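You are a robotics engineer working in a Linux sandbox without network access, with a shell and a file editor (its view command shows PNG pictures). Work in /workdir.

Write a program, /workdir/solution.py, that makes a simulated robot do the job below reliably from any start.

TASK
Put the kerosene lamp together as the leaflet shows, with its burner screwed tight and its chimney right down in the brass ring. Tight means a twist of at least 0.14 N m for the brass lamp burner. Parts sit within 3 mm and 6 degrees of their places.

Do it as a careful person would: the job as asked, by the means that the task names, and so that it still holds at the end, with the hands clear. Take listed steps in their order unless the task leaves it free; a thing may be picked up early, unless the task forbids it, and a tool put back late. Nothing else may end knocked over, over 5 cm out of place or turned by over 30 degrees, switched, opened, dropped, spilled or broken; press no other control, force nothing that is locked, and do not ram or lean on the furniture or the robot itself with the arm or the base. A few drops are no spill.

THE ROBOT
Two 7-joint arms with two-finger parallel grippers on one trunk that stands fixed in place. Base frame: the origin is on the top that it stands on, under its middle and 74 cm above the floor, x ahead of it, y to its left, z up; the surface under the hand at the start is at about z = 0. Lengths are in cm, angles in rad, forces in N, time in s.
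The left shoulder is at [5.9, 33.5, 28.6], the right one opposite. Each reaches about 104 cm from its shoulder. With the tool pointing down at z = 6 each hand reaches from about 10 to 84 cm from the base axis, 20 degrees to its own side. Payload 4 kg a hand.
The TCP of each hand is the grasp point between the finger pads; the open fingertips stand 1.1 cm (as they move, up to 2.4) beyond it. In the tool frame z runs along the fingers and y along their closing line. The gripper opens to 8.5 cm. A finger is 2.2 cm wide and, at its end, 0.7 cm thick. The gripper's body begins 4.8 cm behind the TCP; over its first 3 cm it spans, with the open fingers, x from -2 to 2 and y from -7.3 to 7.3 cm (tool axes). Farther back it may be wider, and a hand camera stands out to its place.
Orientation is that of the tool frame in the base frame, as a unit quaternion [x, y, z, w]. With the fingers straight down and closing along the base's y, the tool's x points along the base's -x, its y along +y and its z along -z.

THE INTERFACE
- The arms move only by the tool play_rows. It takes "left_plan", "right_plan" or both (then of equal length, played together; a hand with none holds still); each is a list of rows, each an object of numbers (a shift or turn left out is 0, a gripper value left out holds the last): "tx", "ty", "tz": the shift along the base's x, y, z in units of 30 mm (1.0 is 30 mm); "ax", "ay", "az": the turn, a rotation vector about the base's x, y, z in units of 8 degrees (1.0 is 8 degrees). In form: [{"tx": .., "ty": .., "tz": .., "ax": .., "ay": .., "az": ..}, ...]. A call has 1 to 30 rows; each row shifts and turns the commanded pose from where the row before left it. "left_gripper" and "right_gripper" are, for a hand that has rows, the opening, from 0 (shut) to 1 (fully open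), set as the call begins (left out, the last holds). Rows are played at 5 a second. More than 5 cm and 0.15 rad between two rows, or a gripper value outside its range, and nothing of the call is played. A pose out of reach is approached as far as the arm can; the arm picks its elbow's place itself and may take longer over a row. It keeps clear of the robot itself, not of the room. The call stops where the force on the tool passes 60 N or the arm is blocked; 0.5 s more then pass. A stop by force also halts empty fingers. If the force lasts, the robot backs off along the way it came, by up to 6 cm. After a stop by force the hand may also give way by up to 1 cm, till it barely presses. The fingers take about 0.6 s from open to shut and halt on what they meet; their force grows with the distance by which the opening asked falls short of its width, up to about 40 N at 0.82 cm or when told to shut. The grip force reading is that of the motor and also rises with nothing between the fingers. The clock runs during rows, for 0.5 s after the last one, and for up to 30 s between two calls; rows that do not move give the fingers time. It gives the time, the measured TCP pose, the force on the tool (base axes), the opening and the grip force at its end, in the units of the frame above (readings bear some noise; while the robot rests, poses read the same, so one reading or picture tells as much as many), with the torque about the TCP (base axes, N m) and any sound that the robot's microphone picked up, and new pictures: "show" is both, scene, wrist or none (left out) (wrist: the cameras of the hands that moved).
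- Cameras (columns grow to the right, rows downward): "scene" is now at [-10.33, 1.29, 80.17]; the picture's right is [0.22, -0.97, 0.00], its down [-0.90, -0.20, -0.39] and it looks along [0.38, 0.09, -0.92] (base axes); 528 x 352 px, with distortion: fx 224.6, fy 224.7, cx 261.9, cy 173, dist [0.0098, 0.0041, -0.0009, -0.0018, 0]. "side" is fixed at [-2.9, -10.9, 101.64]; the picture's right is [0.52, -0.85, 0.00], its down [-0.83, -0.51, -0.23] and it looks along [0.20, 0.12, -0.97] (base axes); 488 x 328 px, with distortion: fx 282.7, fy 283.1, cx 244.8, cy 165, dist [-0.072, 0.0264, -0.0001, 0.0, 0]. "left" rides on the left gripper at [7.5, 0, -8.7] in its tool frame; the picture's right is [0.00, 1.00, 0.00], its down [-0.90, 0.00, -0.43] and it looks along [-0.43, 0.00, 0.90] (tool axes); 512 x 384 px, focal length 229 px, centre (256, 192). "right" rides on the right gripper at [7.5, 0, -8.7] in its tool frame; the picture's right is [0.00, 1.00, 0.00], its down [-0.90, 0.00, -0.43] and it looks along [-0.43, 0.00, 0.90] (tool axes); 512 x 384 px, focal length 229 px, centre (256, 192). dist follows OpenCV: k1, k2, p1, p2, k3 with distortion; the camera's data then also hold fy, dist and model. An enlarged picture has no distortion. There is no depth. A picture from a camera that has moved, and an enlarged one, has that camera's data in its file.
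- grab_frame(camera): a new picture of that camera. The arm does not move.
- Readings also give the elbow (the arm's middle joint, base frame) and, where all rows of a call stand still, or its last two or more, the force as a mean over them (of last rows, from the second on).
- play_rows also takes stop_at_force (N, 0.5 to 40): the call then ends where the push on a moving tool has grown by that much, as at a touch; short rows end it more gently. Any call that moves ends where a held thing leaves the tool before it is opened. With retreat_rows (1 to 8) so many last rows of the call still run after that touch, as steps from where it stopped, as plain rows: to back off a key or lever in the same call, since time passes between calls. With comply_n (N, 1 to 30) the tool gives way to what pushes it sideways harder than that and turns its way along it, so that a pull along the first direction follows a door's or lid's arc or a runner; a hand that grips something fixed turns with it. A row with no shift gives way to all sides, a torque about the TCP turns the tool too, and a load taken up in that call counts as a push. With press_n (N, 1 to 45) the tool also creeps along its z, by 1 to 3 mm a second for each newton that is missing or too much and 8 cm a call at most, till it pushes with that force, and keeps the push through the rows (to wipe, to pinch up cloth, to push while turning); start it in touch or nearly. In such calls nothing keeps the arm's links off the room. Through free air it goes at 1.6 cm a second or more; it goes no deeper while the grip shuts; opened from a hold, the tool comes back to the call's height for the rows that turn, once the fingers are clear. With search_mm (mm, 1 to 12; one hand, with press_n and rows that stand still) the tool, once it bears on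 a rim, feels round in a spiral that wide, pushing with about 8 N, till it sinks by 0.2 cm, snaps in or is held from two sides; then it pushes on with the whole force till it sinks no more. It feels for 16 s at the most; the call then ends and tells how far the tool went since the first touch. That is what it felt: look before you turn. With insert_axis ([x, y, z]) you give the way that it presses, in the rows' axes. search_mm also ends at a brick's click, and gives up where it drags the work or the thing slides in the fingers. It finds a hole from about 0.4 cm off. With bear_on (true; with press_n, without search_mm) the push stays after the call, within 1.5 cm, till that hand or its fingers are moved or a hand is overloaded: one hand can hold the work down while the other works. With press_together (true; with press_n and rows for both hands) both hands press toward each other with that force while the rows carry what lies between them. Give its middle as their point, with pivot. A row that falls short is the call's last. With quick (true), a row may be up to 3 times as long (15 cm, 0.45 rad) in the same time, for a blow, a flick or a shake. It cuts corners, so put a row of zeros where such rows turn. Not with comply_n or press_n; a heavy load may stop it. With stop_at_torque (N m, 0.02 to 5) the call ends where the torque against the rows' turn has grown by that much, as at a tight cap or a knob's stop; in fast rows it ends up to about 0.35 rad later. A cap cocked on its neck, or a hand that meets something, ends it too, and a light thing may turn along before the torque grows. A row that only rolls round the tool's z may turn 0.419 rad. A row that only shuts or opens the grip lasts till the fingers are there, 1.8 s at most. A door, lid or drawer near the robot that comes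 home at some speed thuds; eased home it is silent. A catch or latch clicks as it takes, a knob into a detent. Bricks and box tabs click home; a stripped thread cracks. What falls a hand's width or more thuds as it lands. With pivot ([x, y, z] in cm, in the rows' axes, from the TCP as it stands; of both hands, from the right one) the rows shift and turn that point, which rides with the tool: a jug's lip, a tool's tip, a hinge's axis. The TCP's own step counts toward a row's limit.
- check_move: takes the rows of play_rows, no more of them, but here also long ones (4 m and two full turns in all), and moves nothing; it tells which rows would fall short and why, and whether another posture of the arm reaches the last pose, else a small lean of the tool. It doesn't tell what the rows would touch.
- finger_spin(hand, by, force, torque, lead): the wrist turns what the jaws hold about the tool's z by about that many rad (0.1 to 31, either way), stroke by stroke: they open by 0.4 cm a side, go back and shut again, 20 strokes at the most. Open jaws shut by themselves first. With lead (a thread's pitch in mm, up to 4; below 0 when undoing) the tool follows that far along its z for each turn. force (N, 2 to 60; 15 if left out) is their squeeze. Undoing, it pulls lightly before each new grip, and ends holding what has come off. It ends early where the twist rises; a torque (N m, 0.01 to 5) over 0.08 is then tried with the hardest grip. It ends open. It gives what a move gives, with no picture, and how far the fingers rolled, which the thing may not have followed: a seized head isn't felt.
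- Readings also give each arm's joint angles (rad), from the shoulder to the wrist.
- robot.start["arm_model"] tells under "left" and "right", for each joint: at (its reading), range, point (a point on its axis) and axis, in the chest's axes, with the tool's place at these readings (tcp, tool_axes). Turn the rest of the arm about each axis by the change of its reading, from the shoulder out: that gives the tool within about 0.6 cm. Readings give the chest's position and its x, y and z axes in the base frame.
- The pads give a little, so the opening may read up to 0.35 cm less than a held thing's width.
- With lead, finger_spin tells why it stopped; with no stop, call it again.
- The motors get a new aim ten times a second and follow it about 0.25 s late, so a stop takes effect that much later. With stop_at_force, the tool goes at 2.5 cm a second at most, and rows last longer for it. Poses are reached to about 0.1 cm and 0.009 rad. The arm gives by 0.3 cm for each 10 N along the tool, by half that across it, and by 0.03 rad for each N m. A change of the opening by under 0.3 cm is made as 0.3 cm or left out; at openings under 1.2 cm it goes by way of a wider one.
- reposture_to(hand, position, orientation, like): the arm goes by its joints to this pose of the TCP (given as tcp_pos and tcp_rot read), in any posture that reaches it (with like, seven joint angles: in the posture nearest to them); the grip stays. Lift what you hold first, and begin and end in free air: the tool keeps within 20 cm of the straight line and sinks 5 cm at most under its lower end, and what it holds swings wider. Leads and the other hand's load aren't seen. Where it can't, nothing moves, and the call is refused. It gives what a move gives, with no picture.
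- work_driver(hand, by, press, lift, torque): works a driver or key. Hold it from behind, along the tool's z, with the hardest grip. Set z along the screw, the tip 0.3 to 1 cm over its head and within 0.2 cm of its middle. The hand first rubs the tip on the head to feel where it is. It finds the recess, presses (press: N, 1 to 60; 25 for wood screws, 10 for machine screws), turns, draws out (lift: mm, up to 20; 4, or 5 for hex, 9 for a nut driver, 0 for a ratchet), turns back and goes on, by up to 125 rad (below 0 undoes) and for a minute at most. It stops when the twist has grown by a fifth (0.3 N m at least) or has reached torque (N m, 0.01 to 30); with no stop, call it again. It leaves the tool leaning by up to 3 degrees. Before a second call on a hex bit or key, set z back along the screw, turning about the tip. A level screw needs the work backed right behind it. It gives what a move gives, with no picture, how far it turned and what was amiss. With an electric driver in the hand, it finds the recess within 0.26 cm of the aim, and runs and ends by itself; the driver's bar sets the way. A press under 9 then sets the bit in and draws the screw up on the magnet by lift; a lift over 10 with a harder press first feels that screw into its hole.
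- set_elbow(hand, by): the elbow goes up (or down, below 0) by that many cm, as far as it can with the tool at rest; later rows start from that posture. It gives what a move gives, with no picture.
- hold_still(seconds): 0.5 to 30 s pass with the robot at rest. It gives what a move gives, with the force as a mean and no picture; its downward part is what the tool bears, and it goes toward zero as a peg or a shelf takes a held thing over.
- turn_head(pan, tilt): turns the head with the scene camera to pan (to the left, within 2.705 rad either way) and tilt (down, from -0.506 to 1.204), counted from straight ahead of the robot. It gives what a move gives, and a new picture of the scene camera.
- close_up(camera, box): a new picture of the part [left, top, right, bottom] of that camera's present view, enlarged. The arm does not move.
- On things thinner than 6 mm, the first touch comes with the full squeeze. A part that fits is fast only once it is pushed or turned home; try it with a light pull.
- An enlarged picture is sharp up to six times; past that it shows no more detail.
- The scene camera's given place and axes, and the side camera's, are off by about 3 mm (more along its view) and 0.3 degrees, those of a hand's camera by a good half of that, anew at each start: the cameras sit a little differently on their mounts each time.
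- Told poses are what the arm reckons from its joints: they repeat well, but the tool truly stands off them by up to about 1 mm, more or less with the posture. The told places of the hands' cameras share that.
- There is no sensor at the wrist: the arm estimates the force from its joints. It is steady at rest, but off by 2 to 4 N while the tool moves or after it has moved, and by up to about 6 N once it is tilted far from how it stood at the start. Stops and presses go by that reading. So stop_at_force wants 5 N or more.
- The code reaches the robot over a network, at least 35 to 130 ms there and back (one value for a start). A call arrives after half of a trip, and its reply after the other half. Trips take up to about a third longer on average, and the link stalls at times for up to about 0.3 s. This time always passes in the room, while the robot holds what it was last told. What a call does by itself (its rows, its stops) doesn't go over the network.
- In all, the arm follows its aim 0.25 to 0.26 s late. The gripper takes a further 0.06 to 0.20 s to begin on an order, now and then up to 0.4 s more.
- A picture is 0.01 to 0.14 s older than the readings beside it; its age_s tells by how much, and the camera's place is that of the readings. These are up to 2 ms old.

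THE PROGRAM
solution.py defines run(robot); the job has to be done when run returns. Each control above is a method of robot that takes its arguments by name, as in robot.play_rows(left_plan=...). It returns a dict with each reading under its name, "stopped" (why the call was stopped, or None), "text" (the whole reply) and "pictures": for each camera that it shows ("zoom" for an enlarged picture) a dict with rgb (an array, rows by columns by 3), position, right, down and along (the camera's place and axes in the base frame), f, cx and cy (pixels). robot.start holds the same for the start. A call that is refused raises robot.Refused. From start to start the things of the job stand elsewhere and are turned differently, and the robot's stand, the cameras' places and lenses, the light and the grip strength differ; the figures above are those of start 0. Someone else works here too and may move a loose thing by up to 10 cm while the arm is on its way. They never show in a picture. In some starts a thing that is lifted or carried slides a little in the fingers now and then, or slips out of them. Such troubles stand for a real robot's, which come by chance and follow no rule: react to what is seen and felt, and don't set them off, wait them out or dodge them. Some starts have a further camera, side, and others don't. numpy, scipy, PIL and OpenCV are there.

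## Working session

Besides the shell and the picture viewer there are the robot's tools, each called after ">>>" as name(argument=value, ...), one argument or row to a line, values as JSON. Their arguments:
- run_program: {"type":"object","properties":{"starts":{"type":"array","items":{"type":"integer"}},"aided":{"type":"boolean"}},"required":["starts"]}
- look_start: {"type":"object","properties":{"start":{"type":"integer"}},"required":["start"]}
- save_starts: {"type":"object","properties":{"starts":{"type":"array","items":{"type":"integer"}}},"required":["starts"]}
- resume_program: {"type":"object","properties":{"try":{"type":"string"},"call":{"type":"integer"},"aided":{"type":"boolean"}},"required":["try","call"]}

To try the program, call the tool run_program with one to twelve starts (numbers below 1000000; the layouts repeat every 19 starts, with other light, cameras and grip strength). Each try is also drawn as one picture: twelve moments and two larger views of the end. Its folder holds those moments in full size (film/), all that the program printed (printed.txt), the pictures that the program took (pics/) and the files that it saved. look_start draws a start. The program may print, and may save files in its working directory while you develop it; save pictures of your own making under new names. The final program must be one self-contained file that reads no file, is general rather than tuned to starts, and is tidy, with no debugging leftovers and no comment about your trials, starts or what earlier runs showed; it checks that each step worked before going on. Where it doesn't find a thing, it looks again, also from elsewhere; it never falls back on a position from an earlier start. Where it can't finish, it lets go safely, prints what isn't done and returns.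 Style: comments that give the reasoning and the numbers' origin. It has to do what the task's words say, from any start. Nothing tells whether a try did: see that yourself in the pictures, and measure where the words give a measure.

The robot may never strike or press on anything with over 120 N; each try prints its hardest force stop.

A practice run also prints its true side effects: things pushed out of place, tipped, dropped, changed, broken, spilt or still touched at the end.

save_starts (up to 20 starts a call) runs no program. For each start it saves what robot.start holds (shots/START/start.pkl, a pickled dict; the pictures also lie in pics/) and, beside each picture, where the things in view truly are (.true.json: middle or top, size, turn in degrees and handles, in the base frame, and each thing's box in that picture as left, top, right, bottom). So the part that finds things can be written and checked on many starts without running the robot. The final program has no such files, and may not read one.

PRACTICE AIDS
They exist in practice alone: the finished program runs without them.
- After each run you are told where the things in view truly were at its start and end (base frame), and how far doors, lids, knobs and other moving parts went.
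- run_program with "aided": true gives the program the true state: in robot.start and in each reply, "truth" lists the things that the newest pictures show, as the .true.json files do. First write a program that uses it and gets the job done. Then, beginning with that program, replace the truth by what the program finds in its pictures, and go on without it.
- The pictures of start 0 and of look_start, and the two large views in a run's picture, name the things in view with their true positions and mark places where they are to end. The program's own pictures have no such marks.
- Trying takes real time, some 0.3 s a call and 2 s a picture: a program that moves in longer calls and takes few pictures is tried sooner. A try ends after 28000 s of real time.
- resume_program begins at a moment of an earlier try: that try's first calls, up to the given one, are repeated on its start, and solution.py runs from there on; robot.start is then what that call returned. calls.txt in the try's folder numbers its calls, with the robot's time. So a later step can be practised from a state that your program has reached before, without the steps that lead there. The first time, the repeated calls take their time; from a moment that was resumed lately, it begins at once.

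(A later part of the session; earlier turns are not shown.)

>>> run_program(
  starts=[20,21,23,24,26,27,28,29,30,32,34,37],
  aided=true,
)

```text
start 20: the program ran to its end; ended at 433 s after 280 calls; force stops 0; side effects: none; picture: runs/024_start20/film.png
truly, at the start (base frame, cm): green lamp base middle [21.0, 1.5, 4.1], turned 149.0 degrees; lamp wick middle [18.0, 21.5, 4.4], turned -96.0 degrees; brass chimney ring middle [30.5, -23.7, 1.0], turned 39.0 degrees; steel flame dome middle [25.0, -10.0, 1.6], turned 116.0 degrees; glass lamp chimney middle [23.3, -43.9, 7.0], turned 11.0 degrees; brass lamp burner middle [18.6, 27.5, 4.4], turned -96.0 degrees; leaflet middle [44.6, 6.5, 13.3], turned -94.0 degrees
truly, at the end (base frame, cm): green lamp base middle [21.0, 1.2, 4.1], turned 142.0 degrees; lamp wick middle [19.6, 2.2, 9.6], turned -80.0 degrees; brass chimney ring middle [19.7, 2.2, 10.4], turned 37.0 degrees; steel flame dome middle [19.7, 2.2, 11.3], turned 113.0 degrees; glass lamp chimney middle [19.7, 2.2, 16.7], turned 11.0 degrees; brass lamp burner middle [19.7, 2.2, 9.6], turned -108.0 degrees; wooden parts holder middle [18.3, 24.5, 1.5], turned -96.0 degrees; leaflet middle [44.6, 6.5, 13.3], turned -94.0 degrees
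upsets [('base', 'wick'), ('holder', 'burner'), ('sloppy', 'wick'), ('sloppy', 'ring')]
burner: the burner isn't where it was
wick: the base isn't where it was
ring: the ring doesn't sit on its seat
ring: the ring isn't where it was
ring: the ring isn't where it was
The lamp is put together, and its burner is tight.
twists [0.02, 0.1, 0.24, 0.24] t 433.0 cpu 18

start 21: the program ran to its end; ended at 397 s after 238 calls; force stops 0; side effects: none; picture: runs/024_start21/film.png
truly, at the start (base frame, cm): green lamp base middle [17.3, 14.7, 4.1], turned 147.0 degrees; lamp wick middle [29.3, 35.0, 4.4], turned -71.0 degrees; brass chimney ring middle [19.2, 0.5, 1.0], turned 30.0 degrees; steel flame dome middle [36.2, 51.3, 1.6], turned -122.0 degrees; glass lamp chimney middle [25.8, -23.3, 7.0], turned -174.0 degrees; brass lamp burner middle [27.3, 40.6, 4.4], turned -71.0 degrees; leaflet middle [45.2, 14.4, 13.3], turned -91.0 degrees; wooden parts holder middle [28.3, 37.8, 1.5], turned -71.0 degrees
truly, at the end (base frame, cm): green lamp base middle [17.0, 14.2, 4.1], turned 147.0 degrees; lamp wick middle [15.6, 15.1, 9.6], turned -124.0 degrees; brass chimney ring middle [15.6, 15.1, 10.4], turned 89.0 degrees; steel flame dome middle [15.6, 15.1, 11.3], turned -92.0 degrees; glass lamp chimney middle [15.5, 15.0, 16.7], turned -174.0 degrees; brass lamp burner middle [15.6, 15.1, 9.6], turned 173.0 degrees; leaflet middle [45.2, 14.4, 13.3], turned -91.0 degrees; wooden parts holder middle [28.4, 37.8, 1.5], turned -71.0 degrees
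upsets [('base', 'screw'), ('holder', 'burner'), ('sloppy', 'ring'), ('sloppy', 'wick')]
burner: the burner isn't where it was
burner: the base isn't where it was
ring: the ring doesn't sit on its seat
The lamp is put together, and its burner is tight.
twists [0.14, 0.21, 0.21] t 397.3 cpu 13

start 23: the program ran to its end; ended at 482 s after 306 calls; force stops 0; side effects: none; picture: runs/024_start23/film.png
truly, at the start (base frame, cm): green lamp base middle [22.1, 9.8, 4.1], turned 38.0 degrees; lamp wick middle [21.5, 28.6, 4.4], turned -119.0 degrees; brass chimney ring middle [19.7, -11.8, 1.0], turned 111.0 degrees; steel flame dome middle [38.1, 28.4, 1.6], turned 124.0 degrees; glass lamp chimney middle [28.9, -25.4, 7.0], turned -49.0 degrees; brass lamp burner middle [24.4, 33.8, 4.4], turned -119.0 degrees; leaflet middle [53.6, 16.4, 13.3], turned -88.0 degrees; wooden parts holder middle [23.0, 31.2, 1.5], turned -119.0 degrees
truly, at the end (base frame, cm): green lamp base middle [21.1, 11.8, 4.1], turned -8.0 degrees; lamp wick middle [22.7, 11.6, 9.6], turned -81.0 degrees; brass chimney ring middle [22.8, 11.5, 10.4], turned 65.0 degrees; steel flame dome middle [22.8, 11.6, 11.3], turned -88.0 degrees; glass lamp chimney middle [22.8, 11.5, 16.7], turned -49.0 degrees; brass lamp burner middle [22.8, 11.6, 9.6], turned -160.0 degrees; wooden parts holder middle [22.9, 31.2, 1.5], turned -119.0 degrees; leaflet middle [53.6, 16.4, 13.3], turned -88.0 degrees
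upsets [('base', 'dome'), ('holder', 'burner'), ('sloppy', 'dome'), ('sloppy', 'wick')]
burner: the burner isn't where it was
burner: the right hand stopped on its way: stopped in row 2 (right hand): the held thing left the tool; the commanded pose is now the measured one
ring: the ring isn't where it was
dome: the base isn't where it was
The lamp is put together, and its burner is tight.
twists [0.02, 0.13, 0.13, -0.04, 0.01, 0.14, 0.21, 0.17, 0.19, 0.14, 0.24, 0.26, 0.26] t 481.9 cpu 14

start 24: the program ran to its end; ended at 527 s after 402 calls; force stops 0; side effects: ol dome on the floor; picture: runs/024_start24/film.png
truly, at the start (base frame, cm): green lamp base middle [22.3, -10.5, 4.1], turned -68.0 degrees; lamp wick middle [22.2, 24.3, 4.4], turned -109.0 degrees; brass chimney ring middle [25.9, -28.5, 1.0], turned 25.0 degrees; steel flame dome middle [34.9, 2.9, 1.6], turned 154.0 degrees; glass lamp chimney middle [37.4, -30.5, 7.0], turned 106.0 degrees; brass lamp burner middle [24.2, 29.9, 4.4], turned -109.0 degrees; leaflet middle [50.8, -1.7, 13.3], turned -94.0 degrees
truly, at the end (base frame, cm): green lamp base middle [22.3, -10.4, 4.1], turned -68.0 degrees; lamp wick middle [23.0, -12.0, 9.6], turned -120.0 degrees; brass chimney ring middle [23.0, -12.1, 10.4], turned -126.0 degrees; steel flame dome middle [66.9, -93.4, -72.4], turned 59.0 degrees; glass lamp chimney middle [37.4, -30.5, 7.0], turned 106.0 degrees; brass lamp burner middle [23.0, -12.0, 9.6], turned -116.0 degrees; wooden parts holder middle [23.2, 27.1, 1.5], turned -109.0 degrees
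upsets [('base', 'ring'), ('holder', 'wick'), ('sloppy', 'dome'), ('sloppy', 'ring')]
wick: the wick isn't where it was
ring: the base isn't where it was
ring: the ring doesn't sit on its seat
dome: the left hand stopped on its way: stopped in row 4 (left hand): the held thing left the tool; the commanded pose is now the measured one
dome: the right hand stopped on its way: stopped in row 16 (right hand): the held thing left the tool; the commanded pose is now the measured one
dome: the dome isn't where it was
dome: the dome isn't where it was
dome: the dome isn't where it was
dome: the dome isn't where it was
dome: the dome isn't where it was
giving up on the dome
Not done: dome, chimney
twists [0.15, 0.26, 0.22] t 526.9 cpu 45

start 26: the program ran to its end; ended at 650 s after 422 calls; force stops 0; side effects: none; picture: runs/024_start26/film.png
truly, at the start (base frame, cm): green lamp base middle [27.9, 24.8, 4.1], turned 50.0 degrees; lamp wick middle [36.1, 40.2, 4.4], turned -97.0 degrees; brass chimney ring middle [7.2, -14.2, 1.0], turned 77.0 degrees; steel flame dome middle [18.6, 12.1, 1.6], turned 126.0 degrees; glass lamp chimney middle [28.7, -23.9, 7.0], turned 118.0 degrees; brass lamp burner middle [36.8, 46.1, 4.4], turned -97.0 degrees; leaflet middle [51.4, 10.2, 13.3], turned -102.0 degrees; wooden parts holder middle [36.5, 43.2, 1.5], turned -97.0 degrees
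truly, at the end (base frame, cm): green lamp base middle [27.9, 25.1, 4.1], turned 45.0 degrees; lamp wick middle [29.1, 26.4, 9.6], turned -90.0 degrees; brass chimney ring middle [29.1, 26.3, 10.4], turned 2.0 degrees; steel flame dome middle [29.1, 26.3, 11.3], turned 54.0 degrees; glass lamp chimney middle [69.6, 39.7, 3.1], turned -165.0 degrees; brass lamp burner middle [29.1, 26.3, 9.6], turned -96.0 degrees; leaflet middle [51.4, 10.2, 13.3], turned -102.0 degrees; wooden parts holder middle [36.6, 43.2, 1.5], turned -97.0 degrees
upsets [('base', 'dome'), ('holder', 'burner'), ('sloppy', 'chimney'), ('sloppy', 'ring')]
burner: the burner isn't where it was
ring: the ring doesn't sit on its seat
dome: the base isn't where it was
chimney: the chimney doesn't sit on its seat
chimney: the chimney lies differently than it seemed
chimney: the chimney lies differently than it seemed
chimney: the left hand stopped on its way: stopped in row 7 (left hand): the held thing left the tool; the commanded pose is now the measured one
chimney: the chimney lies differently than it seemed
chimney: the chimney lies differently than it seemed
chimney: the chimney isn't where it was
chimney: the chimney lies differently than it seemed
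giving up on the chimney
Not done: chimney
twists [0.01, -0.08, 0.03, 0.1, 0.25, 0.24] t 649.8 cpu 44

start 27: the program ran to its end; ended at 414 s after 256 calls; force stops 0; side effects: none; picture: runs/024_start27/film.png
truly, at the start (base frame, cm): green lamp base middle [15.8, -11.8, 4.1], turned 137.0 degrees; lamp wick middle [9.8, 10.1, 4.4], turned -102.0 degrees; brass chimney ring middle [34.0, -26.1, 1.0], turned 148.0 degrees; steel flame dome middle [35.9, 2.1, 1.6], turned 156.0 degrees; glass lamp chimney middle [34.0, -43.9, 7.0], turned 31.0 degrees; brass lamp burner middle [11.0, 16.0, 4.4], turned -102.0 degrees; leaflet middle [53.2, -14.6, 13.3], turned -95.0 degrees
truly, at the end (base frame, cm): green lamp base middle [16.0, -11.9, 4.1], turned 136.0 degrees; lamp wick middle [14.8, -10.7, 9.6], turned 148.0 degrees; brass chimney ring middle [14.8, -10.7, 10.4], turned 146.0 degrees; steel flame dome middle [14.7, -10.7, 11.3], turned 151.0 degrees; glass lamp chimney middle [14.9, -10.7, 16.7], turned 32.0 degrees; brass lamp burner middle [14.8, -10.7, 9.6], turned 179.0 degrees; leaflet middle [53.2, -14.6, 13.3], turned -95.0 degrees
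upsets [('base', 'wick'), ('holder', 'burner'), ('sloppy', 'burner'), ('sloppy', 'wick')]
burner: the burner isn't where it was
burner: the burner doesn't sit on its seat
wick: the base isn't where it was
ring: the ring isn't where it was
The lamp is put together, and its burner is tight.
twists [0.13, 0.25, 0.26] t 414.3 cpu 16

start 28: the program ran to its end; ended at 852 s after 1134 calls; force stops 0; side effects: ol chimney on the floor; picture: runs/024_start28/film.png
truly, at the start (base frame, cm): green lamp base middle [21.5, -12.0, 4.1], turned -62.0 degrees; lamp wick middle [28.8, 25.5, 4.4], turned -70.0 degrees; brass chimney ring middle [21.7, -27.3, 1.0], turned -38.0 degrees; steel flame dome middle [24.7, 5.9, 1.6], turned -154.0 degrees; glass lamp chimney middle [22.4, -44.6, 7.0], turned 148.0 degrees; brass lamp burner middle [26.8, 31.1, 4.4], turned -70.0 degrees; leaflet middle [44.5, -13.4, 13.3], turned -92.0 degrees
truly, at the end (base frame, cm): green lamp base middle [22.2, -12.1, 4.1], turned -76.0 degrees; lamp wick middle [22.6, -13.8, 9.6], turned -65.0 degrees; brass chimney ring middle [22.6, -13.7, 10.4], turned 64.0 degrees; steel flame dome middle [22.5, -13.8, 11.3], turned -165.0 degrees; glass lamp chimney middle [-56.5, -36.3, -70.8], turned 102.0 degrees; brass lamp burner middle [22.6, -13.8, 9.6], turned -24.0 degrees; leaflet middle [44.5, -13.4, 13.3], turned -92.0 degrees
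upsets [('base', 'ring'), ('holder', 'wick'), ('sloppy', 'chimney'), ('sloppy', 'ring')]
wick: the wick isn't where it was
ring: the base isn't where it was
ring: the ring doesn't sit on its seat
chimney: the chimney doesn't sit on its seat
chimney: the chimney is nowhere to be seen
chimney: the chimney is nowhere to be seen
chimney: the chimney is nowhere to be seen
chimney: the chimney is nowhere to be seen
chimney: the chimney is nowhere to be seen
giving up on the chimney
Not done: chimney
twists [0.03, 0.16, 0.14, 0.02, 0.22, 0.28] t 852.3 cpu 143

start 29: the program ran to its end; ended at 438 s after 270 calls; force stops 0; side effects: none; picture: runs/024_start29/film.png
truly, at the start (base frame, cm): green lamp base middle [16.7, -19.5, 4.1], turned 2.0 degrees; lamp wick middle [7.5, 12.2, 4.4], turned -93.0 degrees; brass chimney ring middle [26.9, -5.7, 1.0], turned 146.0 degrees; steel flame dome middle [11.8, -5.8, 1.6], turned -114.0 degrees; glass lamp chimney middle [32.0, -33.5, 7.0], turned -179.0 degrees; brass lamp burner middle [7.8, 18.2, 4.4], turned -93.0 degrees; leaflet middle [47.5, -0.9, 13.3], turned -80.0 degrees
truly, at the end (base frame, cm): green lamp base middle [16.6, -19.4, 4.1], turned 1.0 degrees; lamp wick middle [18.3, -19.4, 9.6], turned -82.0 degrees; brass chimney ring middle [18.4, -19.4, 10.4], turned 86.0 degrees; steel flame dome middle [18.4, -19.3, 11.3], turned -112.0 degrees; glass lamp chimney middle [18.5, -19.4, 16.7], turned 151.0 degrees; brass lamp burner middle [18.3, -19.4, 9.6], turned 70.0 degrees
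upsets [('base', 'burner'), ('holder', 'burner'), ('sloppy', 'wick'), ('sloppy', 'dome')]
burner: the burner isn't where it was
burner: the base isn't where it was
The lamp is put together, and its burner is tight.
twists [0.04, 0.06, 0.05, 0.01, 0.04, -0.01, 0.02, 0.23, 0.27] t 437.6 cpu 13

start 30: the program ran to its end; ended at 504 s after 291 calls; force stops 0; side effects: none; picture: runs/024_start30/film.png
truly, at the start (base frame, cm): green lamp base middle [24.8, 12.1, 4.1], turned -180.0 degrees; lamp wick middle [27.1, 49.0, 4.4], turned -94.0 degrees; brass chimney ring middle [10.5, 7.8, 1.0], turned -119.0 degrees; steel flame dome middle [36.0, 64.7, 1.6], turned -57.0 degrees; glass lamp chimney middle [21.7, -8.6, 7.0], turned 26.0 degrees; brass lamp burner middle [27.5, 55.0, 4.4], turned -94.0 degrees; wooden parts holder middle [27.3, 52.0, 1.5], turned -94.0 degrees; leaflet middle [49.3, 30.8, 13.3], turned -89.0 degrees
truly, at the end (base frame, cm): green lamp base middle [24.5, 11.9, 4.1], turned 177.0 degrees; lamp wick middle [22.9, 12.1, 9.6], turned -138.0 degrees; brass chimney ring middle [22.9, 12.0, 10.4], turned -126.0 degrees; steel flame dome middle [22.8, 12.0, 11.3], turned -77.0 degrees; glass lamp chimney middle [22.8, 12.0, 16.7], turned -177.0 degrees; brass lamp burner middle [22.8, 12.0, 9.6], turned -97.0 degrees; leaflet middle [49.3, 30.8, 13.3], turned -89.0 degrees
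upsets [('base', 'wick'), ('holder', 'burner'), ('sloppy', 'ring'), ('sloppy', 'dome')]
burner: the burner isn't where it was
wick: the base isn't where it was
ring: the ring doesn't sit on its seat
chimney: the right hand stopped on its way: stopped in row 7 (right hand): the held thing left the tool; the commanded pose is now the measured one
The lamp is put together, and its burner is tight.
twists [0.11, 0.23, 0.24] t 503.6 cpu 23

start 32: the program ran to its end; ended at 437 s after 280 calls; force stops 0; side effects: none; picture: runs/024_start32/film.png
truly, at the start (base frame, cm): green lamp base middle [21.9, -0.8, 4.1], turned 10.0 degrees; lamp wick middle [25.1, 22.6, 4.4], turned -123.0 degrees; brass chimney ring middle [9.2, -22.9, 1.0], turned -25.0 degrees; steel flame dome middle [35.8, 2.9, 1.6], turned 113.0 degrees; glass lamp chimney middle [25.1, -29.5, 7.0], turned 11.0 degrees; brass lamp burner middle [28.3, 27.6, 4.4], turned -123.0 degrees; leaflet middle [53.8, 6.1, 13.3], turned -80.0 degrees
truly, at the end (base frame, cm): green lamp base middle [22.0, -0.4, 4.1], turned 0.0 degrees; lamp wick middle [23.7, -0.4, 9.6], turned -146.0 degrees; brass chimney ring middle [23.7, -0.4, 10.4], turned -27.0 degrees; steel flame dome middle [23.6, -0.4, 11.4], turned 116.0 degrees; glass lamp chimney middle [27.1, -1.3, 16.9], turned -2.0 degrees; brass lamp burner middle [23.7, -0.4, 9.6], turned -131.0 degrees; wooden parts holder middle [26.7, 25.1, 1.5], turned -123.0 degrees; leaflet middle [53.8, 6.1, 13.3], turned -80.0 degrees
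upsets [('base', 'chimney'), ('holder', 'wick'), ('sloppy', 'chimney'), ('sloppy', 'wick')]
wick: the wick isn't where it was
chimney: the base isn't where it was
chimney: the chimney doesn't sit on its seat
chimney: the chimney isn't where it was
chimney: the chimney isn't where it was
chimney: the chimney isn't where it was
chimney: the chimney isn't where it was
chimney: the chimney isn't where it was
giving up on the chimney
Not done: chimney
twists [0.03, 0.12, 0.24, 0.28] t 437.3 cpu 26

start 34: the program ran to its end; ended at 370 s after 220 calls; force stops 0; side effects: none; picture: runs/024_start34/film.png
truly, at the start (base frame, cm): green lamp base middle [21.0, -12.1, 4.1], turned -145.0 degrees; lamp wick middle [23.4, 19.8, 4.4], turned -79.0 degrees; brass chimney ring middle [22.5, -25.2, 1.0], turned 157.0 degrees; steel flame dome middle [23.8, 10.8, 1.6], turned 95.0 degrees; glass lamp chimney middle [35.5, -23.8, 7.0], turned -81.0 degrees; brass lamp burner middle [22.2, 25.7, 4.4], turned -79.0 degrees; leaflet middle [51.1, 6.5, 13.3], turned -100.0 degrees
truly, at the end (base frame, cm): green lamp base middle [21.0, -12.1, 4.1], turned -146.0 degrees; lamp wick middle [19.5, -13.0, 9.6], turned -55.0 degrees; brass chimney ring middle [19.6, -13.0, 10.4], turned 157.0 degrees; steel flame dome middle [19.5, -13.1, 11.3], turned 155.0 degrees; glass lamp chimney middle [19.6, -13.0, 16.7], turned -81.0 degrees; brass lamp burner middle [19.6, -13.0, 9.6], turned -25.0 degrees; leaflet middle [51.1, 6.5, 13.3], turned -100.0 degrees
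upsets [('base', 'screw'), ('holder', 'burner'), ('sloppy', 'dome'), ('sloppy', 'wick')]
burner: the burner isn't where it was
burner: the base isn't where it was
The lamp is put together, and its burner is tight.
twists [0.09, 0.24, 0.21] t 369.6 cpu 12

start 37: the program ran to its end; ended at 354 s after 214 calls; force stops 0; side effects: none; picture: runs/024_start37/film.png
truly, at the start (base frame, cm): green lamp base middle [25.5, 14.0, 4.1], turned -99.0 degrees; lamp wick middle [12.7, 15.5, 4.4], turned -93.0 degrees; brass chimney ring middle [21.9, 1.2, 1.0], turned -2.0 degrees; steel flame dome middle [30.8, -10.2, 1.6], turned -153.0 degrees; glass lamp chimney middle [30.4, -27.3, 7.0], turned 155.0 degrees; brass lamp burner middle [13.0, 21.5, 4.4], turned -93.0 degrees; leaflet middle [51.4, -3.4, 13.3], turned -98.0 degrees
truly, at the end (base frame, cm): green lamp base middle [25.6, 14.0, 4.1], turned -101.0 degrees; lamp wick middle [25.3, 12.3, 9.6], turned -75.0 degrees; brass chimney ring middle [25.2, 12.3, 10.4], turned -2.0 degrees; steel flame dome middle [25.2, 12.3, 11.3], turned -141.0 degrees; glass lamp chimney middle [25.1, 12.3, 16.7], turned 155.0 degrees; brass lamp burner middle [25.2, 12.3, 9.6], turned -95.0 degrees
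upsets [('base', 'screw'), ('holder', 'burner'), ('sloppy', 'dome'), ('sloppy', 'wick')]
burner: the burner isn't where it was
burner: the base isn't where it was
The lamp is put together, and its burner is tight.
twists [0.13, 0.29] t 353.8 cpu 12
```

```bash
cd /workdir; sed -n "/picking -> ('dome'/,\$p" runs/024_start24/trace.txt | grep -v "tiles\|park" | cut -c1-200 | head -60
```

```text
196 337.8 p67    picking -> ('dome', 'left', 'yaw 2.36 lean 0.00', True, '')
199 345.4 p68     examine -> left dome 0.68 foot [34.8   2.91  0.03] tilt 0.0 ERR [-0.1   0.01  0.03] ttilt 0 guess 0.74
202 351.6 p69     examine -> left dome 0.66 foot [34.86  2.91  0.04] tilt 0.0 ERR [-0.04  0.01  0.04] ttilt 0 guess 0.68
206 357.6 p69    stopped: stopped in row 4 (left hand): the held thing left the tool; the commanded pose is now the 
206 357.6 p69    TROUBLE in pick the left hand stopped on its way: stopped in row 4 (left hand): the held thing left the tool; the commanded pose is now the measured one
206 357.6 p69   withdraw 
211 365.8 p70    examine -> scene dome 0.70 foot [30.36 -1.97  3.33] tilt 179.8 ERR [0.46 0.03 0.13] ttilt 180 guess 0.00
211 365.8 p70    picking -> ('dome', 'right', 'yaw -2.09 lean 0.68', False, '')
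214 372.9 p71     examine -> right dome 0.72 foot [29.93 -2.19  3.09] tilt 179.7 ERR [ 0.04 -0.2  -0.11] ttilt 180 guess 0.70
217 379.8 p72     examine -> right dome 0.75 foot [29.92 -2.14  3.11] tilt 179.7 ERR [ 0.03 -0.14 -0.09] ttilt 180 guess 0.72
221 386.8 p72   pick -> ('gap', 3.15)
221 386.8 p72   set_aside 
222 386.8 p73    held -> dome 0.70 foot [30.03 -2.14 18.7 ] tilt 179.9 ERR [ 0.03 -0.14 -0.1 ] ttilt 180 off [ 0.08 -0.08 -0.14] gap 3.15
222 386.8 p73    putting_down -> (array([ 58.3 , -59.9 ,   2.45]), 'yaw -2.09 lean -1.20', 'slant -2.46')
224 398.9 p73    stopped: stopped in row 16 (right hand): the held thing left the tool; the commanded pose is now th
224 398.9 p73    TROUBLE in set_aside the right hand stopped on its way: stopped in row 16 (right hand): the held thing left the tool; the commanded pose is now the measured one
224 398.9 p73   withdraw 
229 408.2 p74    examine -> right dome 0.06 foot [ 58.32 -59.81   0.01] tilt 0.8 ERR [-8.6  33.59 74.01] ttilt 99 guess 0.00
236 408.2 p81    examine -> right dome 0.44 foot [ 17.17 -47.17   1.65] tilt 90.1 ERR [-49.07  44.77  74.05] ttilt 99 guess 0.44
237 408.2 p82    examine -> right dome 0.47 foot [ 16.45 -17.56   0.  ] tilt 0.2 ERR [-50.45  75.84  74.  ] ttilt 99 guess 0.42
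238 408.2 p83    examine -> right dome 0.07 foot [ -2.78 -43.51  -0.01] tilt 0.1 ERR [-69.67  49.89  73.99] ttilt 99 guess 0.41
239 408.2 p84    examine -> right dome 0.12 foot [ -6.89 -20.43  -0.  ] tilt 0.3 ERR [-73.78  72.97  74.  ] ttilt 99 guess 0.41
240 408.2 p85    examine -> right dome 0.10 foot [-4.15 27.78 -0.  ] tilt 0.1 ERR [-71.05 121.19  74.  ] ttilt 99 guess 0.40
241 408.2 p86    examine -> right dome 0.16 foot [20.07 22.73  0.03] tilt 0.6 ERR [-46.85 116.12  74.03] ttilt 99 guess 0.32
242 408.2 p87    examine -> scene dome 0.07 foot [ 59.28 -60.04  -0.  ] tilt 0.1 ERR [-7.62 33.36 74.  ] ttilt 99 guess 0.00
249 408.2 p94    examine -> scene dome 0.16 foot [ 73.75 -60.24   0.  ] tilt 0.5 ERR [ 6.86 33.17 74.  ] ttilt 99 guess 0.55
250 408.2 p95    examine -> scene dome 0.17 foot [ 74.54 -49.35   0.  ] tilt 0.9 ERR [ 7.66 44.07 74.  ] ttilt 99 guess 0.52
251 408.2 p96    examine -> scene dome 0.17 foot [ 74.98 -38.11  -0.  ] tilt 1.3 ERR [ 8.06 55.26 74.  ] ttilt 99 guess 0.48
252 408.2 p97    examine -> scene dome 0.15 foot [70.63 26.32 -0.  ] tilt 3.0 ERR [  3.78 119.66  74.  ] ttilt 99 guess 0.40
253 408.2 p98    examine -> scene dome 0.13 foot [24.28 29.6   0.  ] tilt 0.5 ERR [-42.62 122.98  74.  ] ttilt 99 guess 0.37
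254 408.2 p99    examine -> scene dome 0.15 foot [20.3  22.96  0.  ] tilt 0.5 ERR [-46.59 116.35  74.  ] ttilt 99 guess 0.32
260 417.7 p104   examine -> left dome 0.15 foot [24.44 29.83 -0.02] tilt 0.4 ERR [-42.46 123.22  73.98] ttilt 99 guess 0.46
261 417.7 p105   examine -> left dome 0.27 foot [20.19 -8.01  1.82] tilt 98.2 ERR [-45.31  84.63  74.  ] ttilt 99 guess 0.41
262 417.7 p106   examine -> left dome 0.11 foot [-7.36 19.3  -0.  ] tilt 0.8 ERR [-74.26 112.68  74.  ] ttilt 99 guess 0.40
263 417.7 p107   examine -> left dome 0.09 foot [-7.23 44.91  0.01] tilt 0.0 ERR [-74.13 138.31  74.01] ttilt 99 guess 0.40
264 417.7 p108   examine -> left dome 0.14 foot [26.21 30.47 -0.  ] tilt 2.6 ERR [-40.62 123.88  74.  ] ttilt 99 guess 0.34
265 417.7 p109   examine -> left dome 0.14 foot [21.26 31.99  0.01] tilt 0.1 ERR [-45.64 125.39  74.01] ttilt 99 guess 0.32
266 417.7 p110   examine -> scene dome 0.07 foot [ 59.29 -61.08  -0.01] tilt 0.1 ERR [-7.61 32.32 73.99] ttilt 99 guess 0.00
273 417.7 p117   examine -> scene dome 0.15 foot [ 73.75 -60.24   0.  ] tilt 0.6 ERR [ 6.86 33.18 74.  ] ttilt 99 guess 0.55
274 417.7 p118   examine -> scene dome 0.16 foot [ 74.48 -49.32   0.  ] tilt 0.9 ERR [ 7.6 44.1 74. ] ttilt 99 guess 0.52
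275 417.7 p119   examine -> scene dome 0.18 foot [ 73.59 -37.54   0.  ] tilt 0.9 ERR [ 6.72 55.86 74.  ] ttilt 99 guess 0.48
276 417.7 p120   examine -> scene dome 0.16 foot [70.73 26.39  0.  ] tilt 3.2 ERR [  3.86 119.71  74.  ] ttilt 99 guess 0.40
277 417.7 p121   examine -> scene dome 0.18 foot [24.92 29.91  0.01] tilt 1.1 ERR [-41.97 123.28  74.01] ttilt 99 guess 0.37
278 417.7 p122   examine -> scene dome 0.14 foot [20.33 22.92  0.02] tilt 0.4 ERR [-46.56 116.32  74.02] ttilt 99 guess 0.32
286 427.2 p129   examine -> right dome 0.52 foot [ 23.75 -31.04   1.6 ] tilt 90.5 ERR [-41.64  62.9   73.99] ttilt 99 guess 0.43
287 427.2 p130   examine -> right dome 0.53 foot [  2.83 -51.12   1.61] tilt 89.3 ERR [-64.65  40.79  74.03] ttilt 99 guess 0.42
288 427.2 p131   examine -> right dome 0.49 foot [ 27.83 -13.55   1.44] tilt 65.6 ERR [-40.5   80.17  74.5 ] ttilt 99 guess 0.42
289 427.2 p132   examine -> right dome 0.40 foot [ -0.71 -37.27   1.94] tilt 102.4 ERR [-66.21  55.45  74.  ] ttilt 99 guess 0.41
290 427.2 p133   examine -> right dome 0.15 foot [ -4.19 -37.19   1.81] tilt 97.4 ERR [-72.62  56.63  74.01] ttilt 99 guess 0.41
291 427.2 p134   examine -> right dome 0.13 foot [32.57  4.39  0.05] tilt 0.6 ERR [-34.33  97.77  74.05] ttilt 99 guess 0.33
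291 427.2 p134   picking -> ('dome', 'right', 'yaw 1.20 lean 0.45', False, '')
293 436.9 p135    examine -> right dome 0.04 foot [  3.69 -51.47   1.59] tilt 89.3 ERR [-63.79  40.44  74.01] ttilt 99 guess 0.53
293 436.9 p135    TROUBLE in confirm the dome isn't where it was
293 436.9 p135  withdraw 
297 445.4 p136   examine -> scene dome 0.57 foot [ 10.01 -59.59   1.81] tilt 98.1 ERR [-55.51  34.58  73.99] ttilt 99 guess 0.53
297 445.4 p136   picking -> ('dome', 'right', 'yaw -2.63 lean 0.55', False, '')
299 450.8 p137    examine -> right dome 0.06 foot [  9.65 -61.2    1.79] tilt 97.8 ERR [-55.86  32.96  73.97] ttilt 99 guess 0.57
299 450.8 p137    TROUBLE in confirm the dome isn't where it was
299 450.8 p137  withdraw 
303 457.9 p138   examine -> right dome 0.55 foot [ 15.95 -46.8    1.6 ] tilt 90.1 ERR [-50.2   45.19  73.99] ttilt 99 guess 0.57
```

```bash
cd /workdir; sed -n "1,/picking -> ('wick'/p" runs/024_start23/trace.txt | grep -v "tiles\|park\|scene" | cut -c1-220 | head -90
```

```text
  4   4.2 p0    room -> (array([43.  , 15.8 ,  0.06]), [53.6, 16.4, 13.3], -88.0)
 10  27.7 p1    room -> (array([43.  , 15.8 ,  0.06]), [53.6, 16.4, 13.3], -88.0)
 23  29.4 p13   UPSET ('holder', 'burner')
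 23  29.4 p13    picking -> ('burner', 'left', 'yaw -2.62 lean 0.45', True, '')
 25  37.1 p14     examine -> left burner 0.04 foot [19.93 33.6   2.29] tilt 0.0 ERR [-4.47 -0.2  -0.06] ttilt 0 guess 0.66
 25  37.1 p14     TROUBLE in confirm the burner isn't where it was
 25  37.1 p14   withdraw 
 38  42.6 p24    picking -> ('burner', 'right', 'yaw -2.09 lean -0.09', True, '')
 42  56.3 p25     examine -> right burner 0.55 foot [24.46 34.01  2.33] tilt 0.0 ERR [ 0.06  0.21 -0.02] ttilt 0 guess 0.67
 45  61.4 p26     examine -> right burner 0.58 foot [24.44 33.97  2.22] tilt 0.0 ERR [ 0.04  0.17 -0.13] ttilt 0 guess 0.55
 49  68.5 p26   pick -> ('gap', 3.8)
 51  71.5 p27    held -> burner 0.72 foot [20.32  6.86 15.38] tilt 0.2 ERR [ 0.02  0.15 -0.07] ttilt 0 off [-0.07  0.1  -0.03] gap 3.8
 52  71.5 p28     examine -> right base 0.82 foot [23.46 10.97  0.01] tilt 0.0 ERR [0.02 0.12 0.01] ttilt 0 guess 0.67
 54  76.4 p28    stopped: stopped in row 9 (right hand): the force on the tool changed by as much as was asked; the 
 54  76.4 p28    release ('tcp', array([23.46, 10.94, 11.32]), 'foot', array([23.4 , 11.08,  8.07]), 'F', [0.7, 1.4, 1.4])
 57  78.8 p29     on_lamp -> base 0.65 foot [23.48 11.14  0.01] tilt 0.4 ERR [0.11 0.29 0.01] ttilt 0
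 57  78.8 p29    seated -> (True, array([ 0.04,  0.08, -0.  ]), [('burner', [23.4, 10.9, 10.2], 0, -114.0)])
 57  78.8 p29   screw 
 59  83.0 p30    on_lamp -> base 0.22 foot [23.26 10.96 -0.81] tilt 0.1 ERR [-0.09  0.14 -0.81] ttilt 0
 60  83.0 p31     examine -> right base 0.78 foot [23.5  10.87  0.01] tilt 0.0 ERR [0.14 0.04 0.01] ttilt 0 guess 0.82
 63  86.6 p32    sight_burner -> (array([23.53, 10.88,  8.15]), array([ 0.13, -0.02,  0.  ]), [('base', [22.0, 9.8, 4.1], 0, 37.0), ('burner', [23.4, 10.9, 10.2], 0, -114.0)])
 65  89.9 p33    sight_burner -> (array([23.18, 10.97,  8.1 ]), array([-0.22,  0.07, -0.05]), [('base', [22.0, 9.8, 4.1], 0, 37.0), ('burner', [23.4, 10.9, 10.2], 0, -114.0)])
 66  89.9 p34    sight_burner -> (array([23.38, 10.92,  8.13]), array([-0.02,  0.02, -0.02]), [('base', [22.0, 9.8, 4.1], 0, 37.0), ('burner', [23.4, 10.9, 10.2], 0, -114.0)])
 70 100.1 p34    stroke -> asked 3.10 turned 3.10 twist -0.07 press 15.0 z 10.18
 72 103.3 p35    sight_burner -> (array([23.39, 10.86,  8.  ]), array([-0.01,  0.06, -0.05]), [('base', [22.0, 9.8, 4.1], 0, 38.0), ('burner', [23.4, 10.8, 10.1], 0, 83.0)])
 76 113.4 p35    stroke -> asked 3.10 turned 3.10 twist 0.10 press 15.0 z 10.85
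 78 116.7 p36    sight_burner -> (array([23.38, 10.84,  7.9 ]), array([-0.02,  0.04, -0.05]), [('base', [22.0, 9.8, 4.1], 0, 38.0), ('burner', [23.4, 10.8, 10.0], 0, -97.0)])
 82 126.8 p36    stroke -> asked 3.10 turned 3.09 twist 0.02 press 15.0 z 10.78
 84 130.2 p37    sight_burner -> (array([23.41, 10.84,  7.82]), array([ 0.01,  0.04, -0.03]), [('base', [22.0, 9.8, 4.1], 0, 37.0), ('burner', [23.4, 10.8, 9.9], 0, 84.0)])
 88 140.2 p37    stroke -> asked 3.10 turned 3.10 twist 0.03 press 15.0 z 10.71
 90 143.5 p38    sight_burner -> (array([23.39, 10.84,  7.74]), array([-0.01,  0.04, -0.01]), [('base', [22.0, 9.8, 4.1], 0, 37.0), ('burner', [23.4, 10.8, 9.8], 0, -97.0)])
 94 153.6 p38    stroke -> asked 3.10 turned 3.10 twist 0.04 press 15.0 z 10.57
 96 156.4 p39    sight_burner -> (array([23.4 , 10.79,  7.61]), array([ 0.  , -0.01, -0.04]), [('base', [22.0, 9.8, 4.1], 0, 37.0), ('burner', [23.4, 10.8, 9.7], 0, 84.0)])
100 165.7 p39    stroke -> asked 2.50 turned 2.50 twist 0.09 press 15.0 z 10.26
102 166.5 p40    sight_burner -> (array([23.34, 10.82,  7.57]), array([0.04, 0.02, 0.02]), [('base', [22.0, 9.8, 4.1], 0, 37.0), ('burner', [23.3, 10.8, 9.6], 0, -67.0)])
106 173.0 p40    stroke -> asked 0.30 turned 0.30 twist 0.02 press 15.0 z 10.30
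108 173.8 p41    sight_burner -> (array([23.3 , 10.85,  7.53]), array([ 0.  ,  0.05, -0.02]), [('base', [22.0, 9.8, 4.1], 0, 37.0), ('burner', [23.3, 10.8, 9.6], 0, -84.0)])
112 179.9 p41    stroke -> asked 0.30 turned 0.30 twist 0.13 press 15.0 z 10.50
114 180.7 p42    sight_burner -> (array([23.31, 10.83,  7.53]), array([ 0.01,  0.03, -0.02]), [('base', [22.0, 9.7, 4.1], 0, 37.0), ('burner', [23.3, 10.8, 9.6], 0, -96.0)])
118 187.2 p42    stroke -> asked 0.30 turned 0.29 twist 0.13 press 15.0 z 10.00
120 187.9 p43    sight_burner -> (array([23.33, 10.85,  7.52]), array([-0.07,  0.05, -0.03]), [('base', [22.0, 9.8, 4.1], 0, 37.0), ('burner', [23.4, 10.8, 9.6], 0, -98.0)])
124 194.4 p43    stroke -> asked 0.30 turned 0.30 twist -0.04 press 15.0 z 9.87
126 195.2 p44    sight_burner -> (array([23.33, 10.85,  7.52]), array([-0.07,  0.05, -0.03]), [('base', [22.0, 9.8, 4.1], 0, 37.0), ('burner', [23.4, 10.8, 9.6], 0, -99.0)])
130 201.2 p44    stroke -> asked 0.30 turned 0.30 twist 0.01 press 15.0 z 9.89
132 202.0 p45    sight_burner -> (array([23.33, 10.88,  7.52]), array([-0.07,  0.08, -0.03]), [('base', [22.0, 9.8, 4.1], 0, 37.0), ('burner', [23.4, 10.8, 9.6], 0, -102.0)])
136 208.1 p45    stroke -> asked 0.30 turned 0.30 twist 0.14 press 15.0 z 10.00
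138 208.9 p46    sight_burner -> (array([23.34, 10.9 ,  7.5 ]), array([-0.06,  0.1 , -0.05]), [('base', [22.0, 9.8, 4.1], 0, 37.0), ('burner', [23.4, 10.8, 9.6], 0, -109.0)])
142 215.4 p46    stroke -> asked 0.30 turned 0.28 twist 0.21 press 15.0 z 10.24
144 216.3 p47    sight_burner -> (array([23.31, 11.01,  7.52]), array([ 0.01,  0.11, -0.03]), [('base', [21.8, 10.2, 4.1], 0, 28.0), ('burner', [23.3, 10.9, 9.6], 0, -124.0)])
148 222.4 p47    stroke -> asked 0.30 turned 0.29 twist 0.17 press 15.0 z 9.98
150 223.5 p48    sight_burner -> (array([23.32, 11.12,  7.51]), array([ 0.02,  0.02, -0.04]), [('base', [21.8, 10.3, 4.1], 0, 25.0), ('burner', [23.3, 11.1, 9.6], 0, -127.0)])
154 230.1 p48    stroke -> asked 0.36 turned 0.35 twist 0.19 press 18.0 z 9.67
156 231.1 p49    sight_burner -> (array([23.32, 11.13,  7.53]), array([ 0.02,  0.03, -0.02]), [('base', [21.8, 10.4, 4.1], 0, 25.0), ('burner', [23.3, 11.1, 9.6], 0, -127.0)])
160 238.1 p49    stroke -> asked 0.42 turned 0.41 twist 0.14 press 21.0 z 9.48
162 239.2 p50    sight_burner -> (array([23.21, 11.23,  7.5 ]), array([ 0.01,  0.03, -0.05]), [('base', [21.7, 10.5, 4.1], 0, 24.0), ('burner', [23.2, 11.2, 9.6], 0, -128.0)])
166 246.4 p50    stroke -> asked 0.48 turned 0.47 twist 0.24 press 24.0 z 9.46
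168 247.5 p51    sight_burner -> (array([22.86, 11.48,  7.49]), array([-0.04,  0.08, -0.06]), [('base', [21.3, 10.9, 4.1], 0, 17.0), ('burner', [22.9, 11.4, 9.6], 0, -135.0)])
169 248.6 p51    stopped: stopped in row 2 (right hand): the held thing left the tool; the commanded pose is now the
169 248.6 p51    TROUBLE in screw the right hand stopped on its way: stopped in row 2 (right hand): the held thing left the tool; the commanded pose is now the measured one
169 248.6 p51   withdraw 
172 261.1 p51   screw 
174 266.5 p52    on_lamp -> base 0.25 foot [22.04 12.15 -0.58] tilt 0.2 ERR [-0.78  0.74 -0.58] ttilt 0
175 266.5 p53     examine -> right base 0.78 foot [22.85 11.45  0.07] tilt 0.0 ERR [0.02 0.05 0.07] ttilt 0 guess 0.78
178 270.2 p54    sight_burner -> (array([22.84, 11.46,  7.55]), array([-0.06,  0.06, -0.  ]), [('base', [21.2, 10.9, 4.1], 0, 17.0), ('burner', [22.9, 11.4, 9.6], 0, -135.0)])
180 273.5 p55    sight_burner -> (array([22.89, 11.43,  7.5 ]), array([-0.01,  0.03, -0.05]), [('base', [21.2, 10.9, 4.1], 0, 17.0), ('burner', [22.9, 11.4, 9.6], 0, -135.0)])
181 273.5 p56    sight_burner -> (array([22.9 , 11.45,  7.49]), array([-0.  ,  0.05, -0.06]), [('base', [21.2, 10.9, 4.1], 0, 17.0), ('burner', [22.9, 11.4, 9.6], 0, -135.0)])
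185 279.7 p56    stroke -> asked 0.30 turned 0.29 twist 0.26 press 15.0 z 10.15
186 279.7 p57    sight_burner -> (array([22.85, 11.5 ,  7.49]), array([ 0.05,  0.1 , -0.06]), [('base', [21.1, 11.2, 4.1], 0, 8.0), ('burner', [22.8, 11.4, 9.6], 0, -144.0)])
190 286.1 p57    stroke -> asked 0.30 turned 0.28 twist 0.26 press 15.0 z 9.47
191 286.1 p58    sight_burner -> (array([22.83, 11.6 ,  7.47]), array([ 0.03, -0.  , -0.08]), [('base', [21.1, 11.8, 4.1], 0, -8.0), ('burner', [22.8, 11.6, 9.6], 0, -160.0)])
194 297.6 p58    picking -> ('wick', 'right', 'yaw -3.14 lean 0.09', True, '')
```

```bash
cd /workdir; ls; ls dev tmp | head -80; wc -l dev/*.py; cat dev/mk.sh
```

```text
dev
dev_015
dev_016
dev_019
pics
runs
shots
solution.py
start0
tmp
dev:
base.py
cfg.py
collect.py
drops.py
e1.py
e2.py
e3.py
e4.py
e5.py
e6.py
e7.py
fake_eyes.py
hooks.py
mk.sh
old
p1_model.py
p2_body.py
p3a_fit.py
p3b_eyes.py
p3b_search.py
p4_job.py
profiles.py
s0.py
t.py
upsets.py

tmp:
a.png
b.png
calib.py
calls.py
cm.py
cm2.py
data.py
e1.py
e2.py
fall.py
far.py
hue.py
keep.py
mont.py
o0
o1
off_6.5.txt
off_7.3.txt
off_8.txt
offlie.py
offplan.py
ov.py
pm.py
pm2.py
q.py
redo.py
rel.py
show.py
sil.py
sil2.py
sil2_0.pkl
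sil2_1.pkl
sil3.py
t_room.py
t_search.py
th.py
top.py
v1.py
vis.py
w1.py
    95 dev/base.py
     1 dev/cfg.py
    43 dev/collect.py
    50 dev/drops.py
    24 dev/e1.py
    24 dev/e2.py
    23 dev/e3.py
    19 dev/e4.py
    19 dev/e5.py
    18 dev/e6.py
    21 dev/e7.py
    74 dev/fake_eyes.py
    73 dev/hooks.py
   364 dev/p1_model.py
   217 dev/p2_body.py
   287 dev/p3a_fit.py
   287 dev/p3b_eyes.py
    57 dev/p3b_search.py
   464 dev/p4_job.py
     6 dev/profiles.py
     2 dev/s0.py
    12 dev/t.py
    52 dev/upsets.py
  2232 total
#!/bin/bash
cd /workdir/dev; cat "$@" > /workdir/solution.py
```

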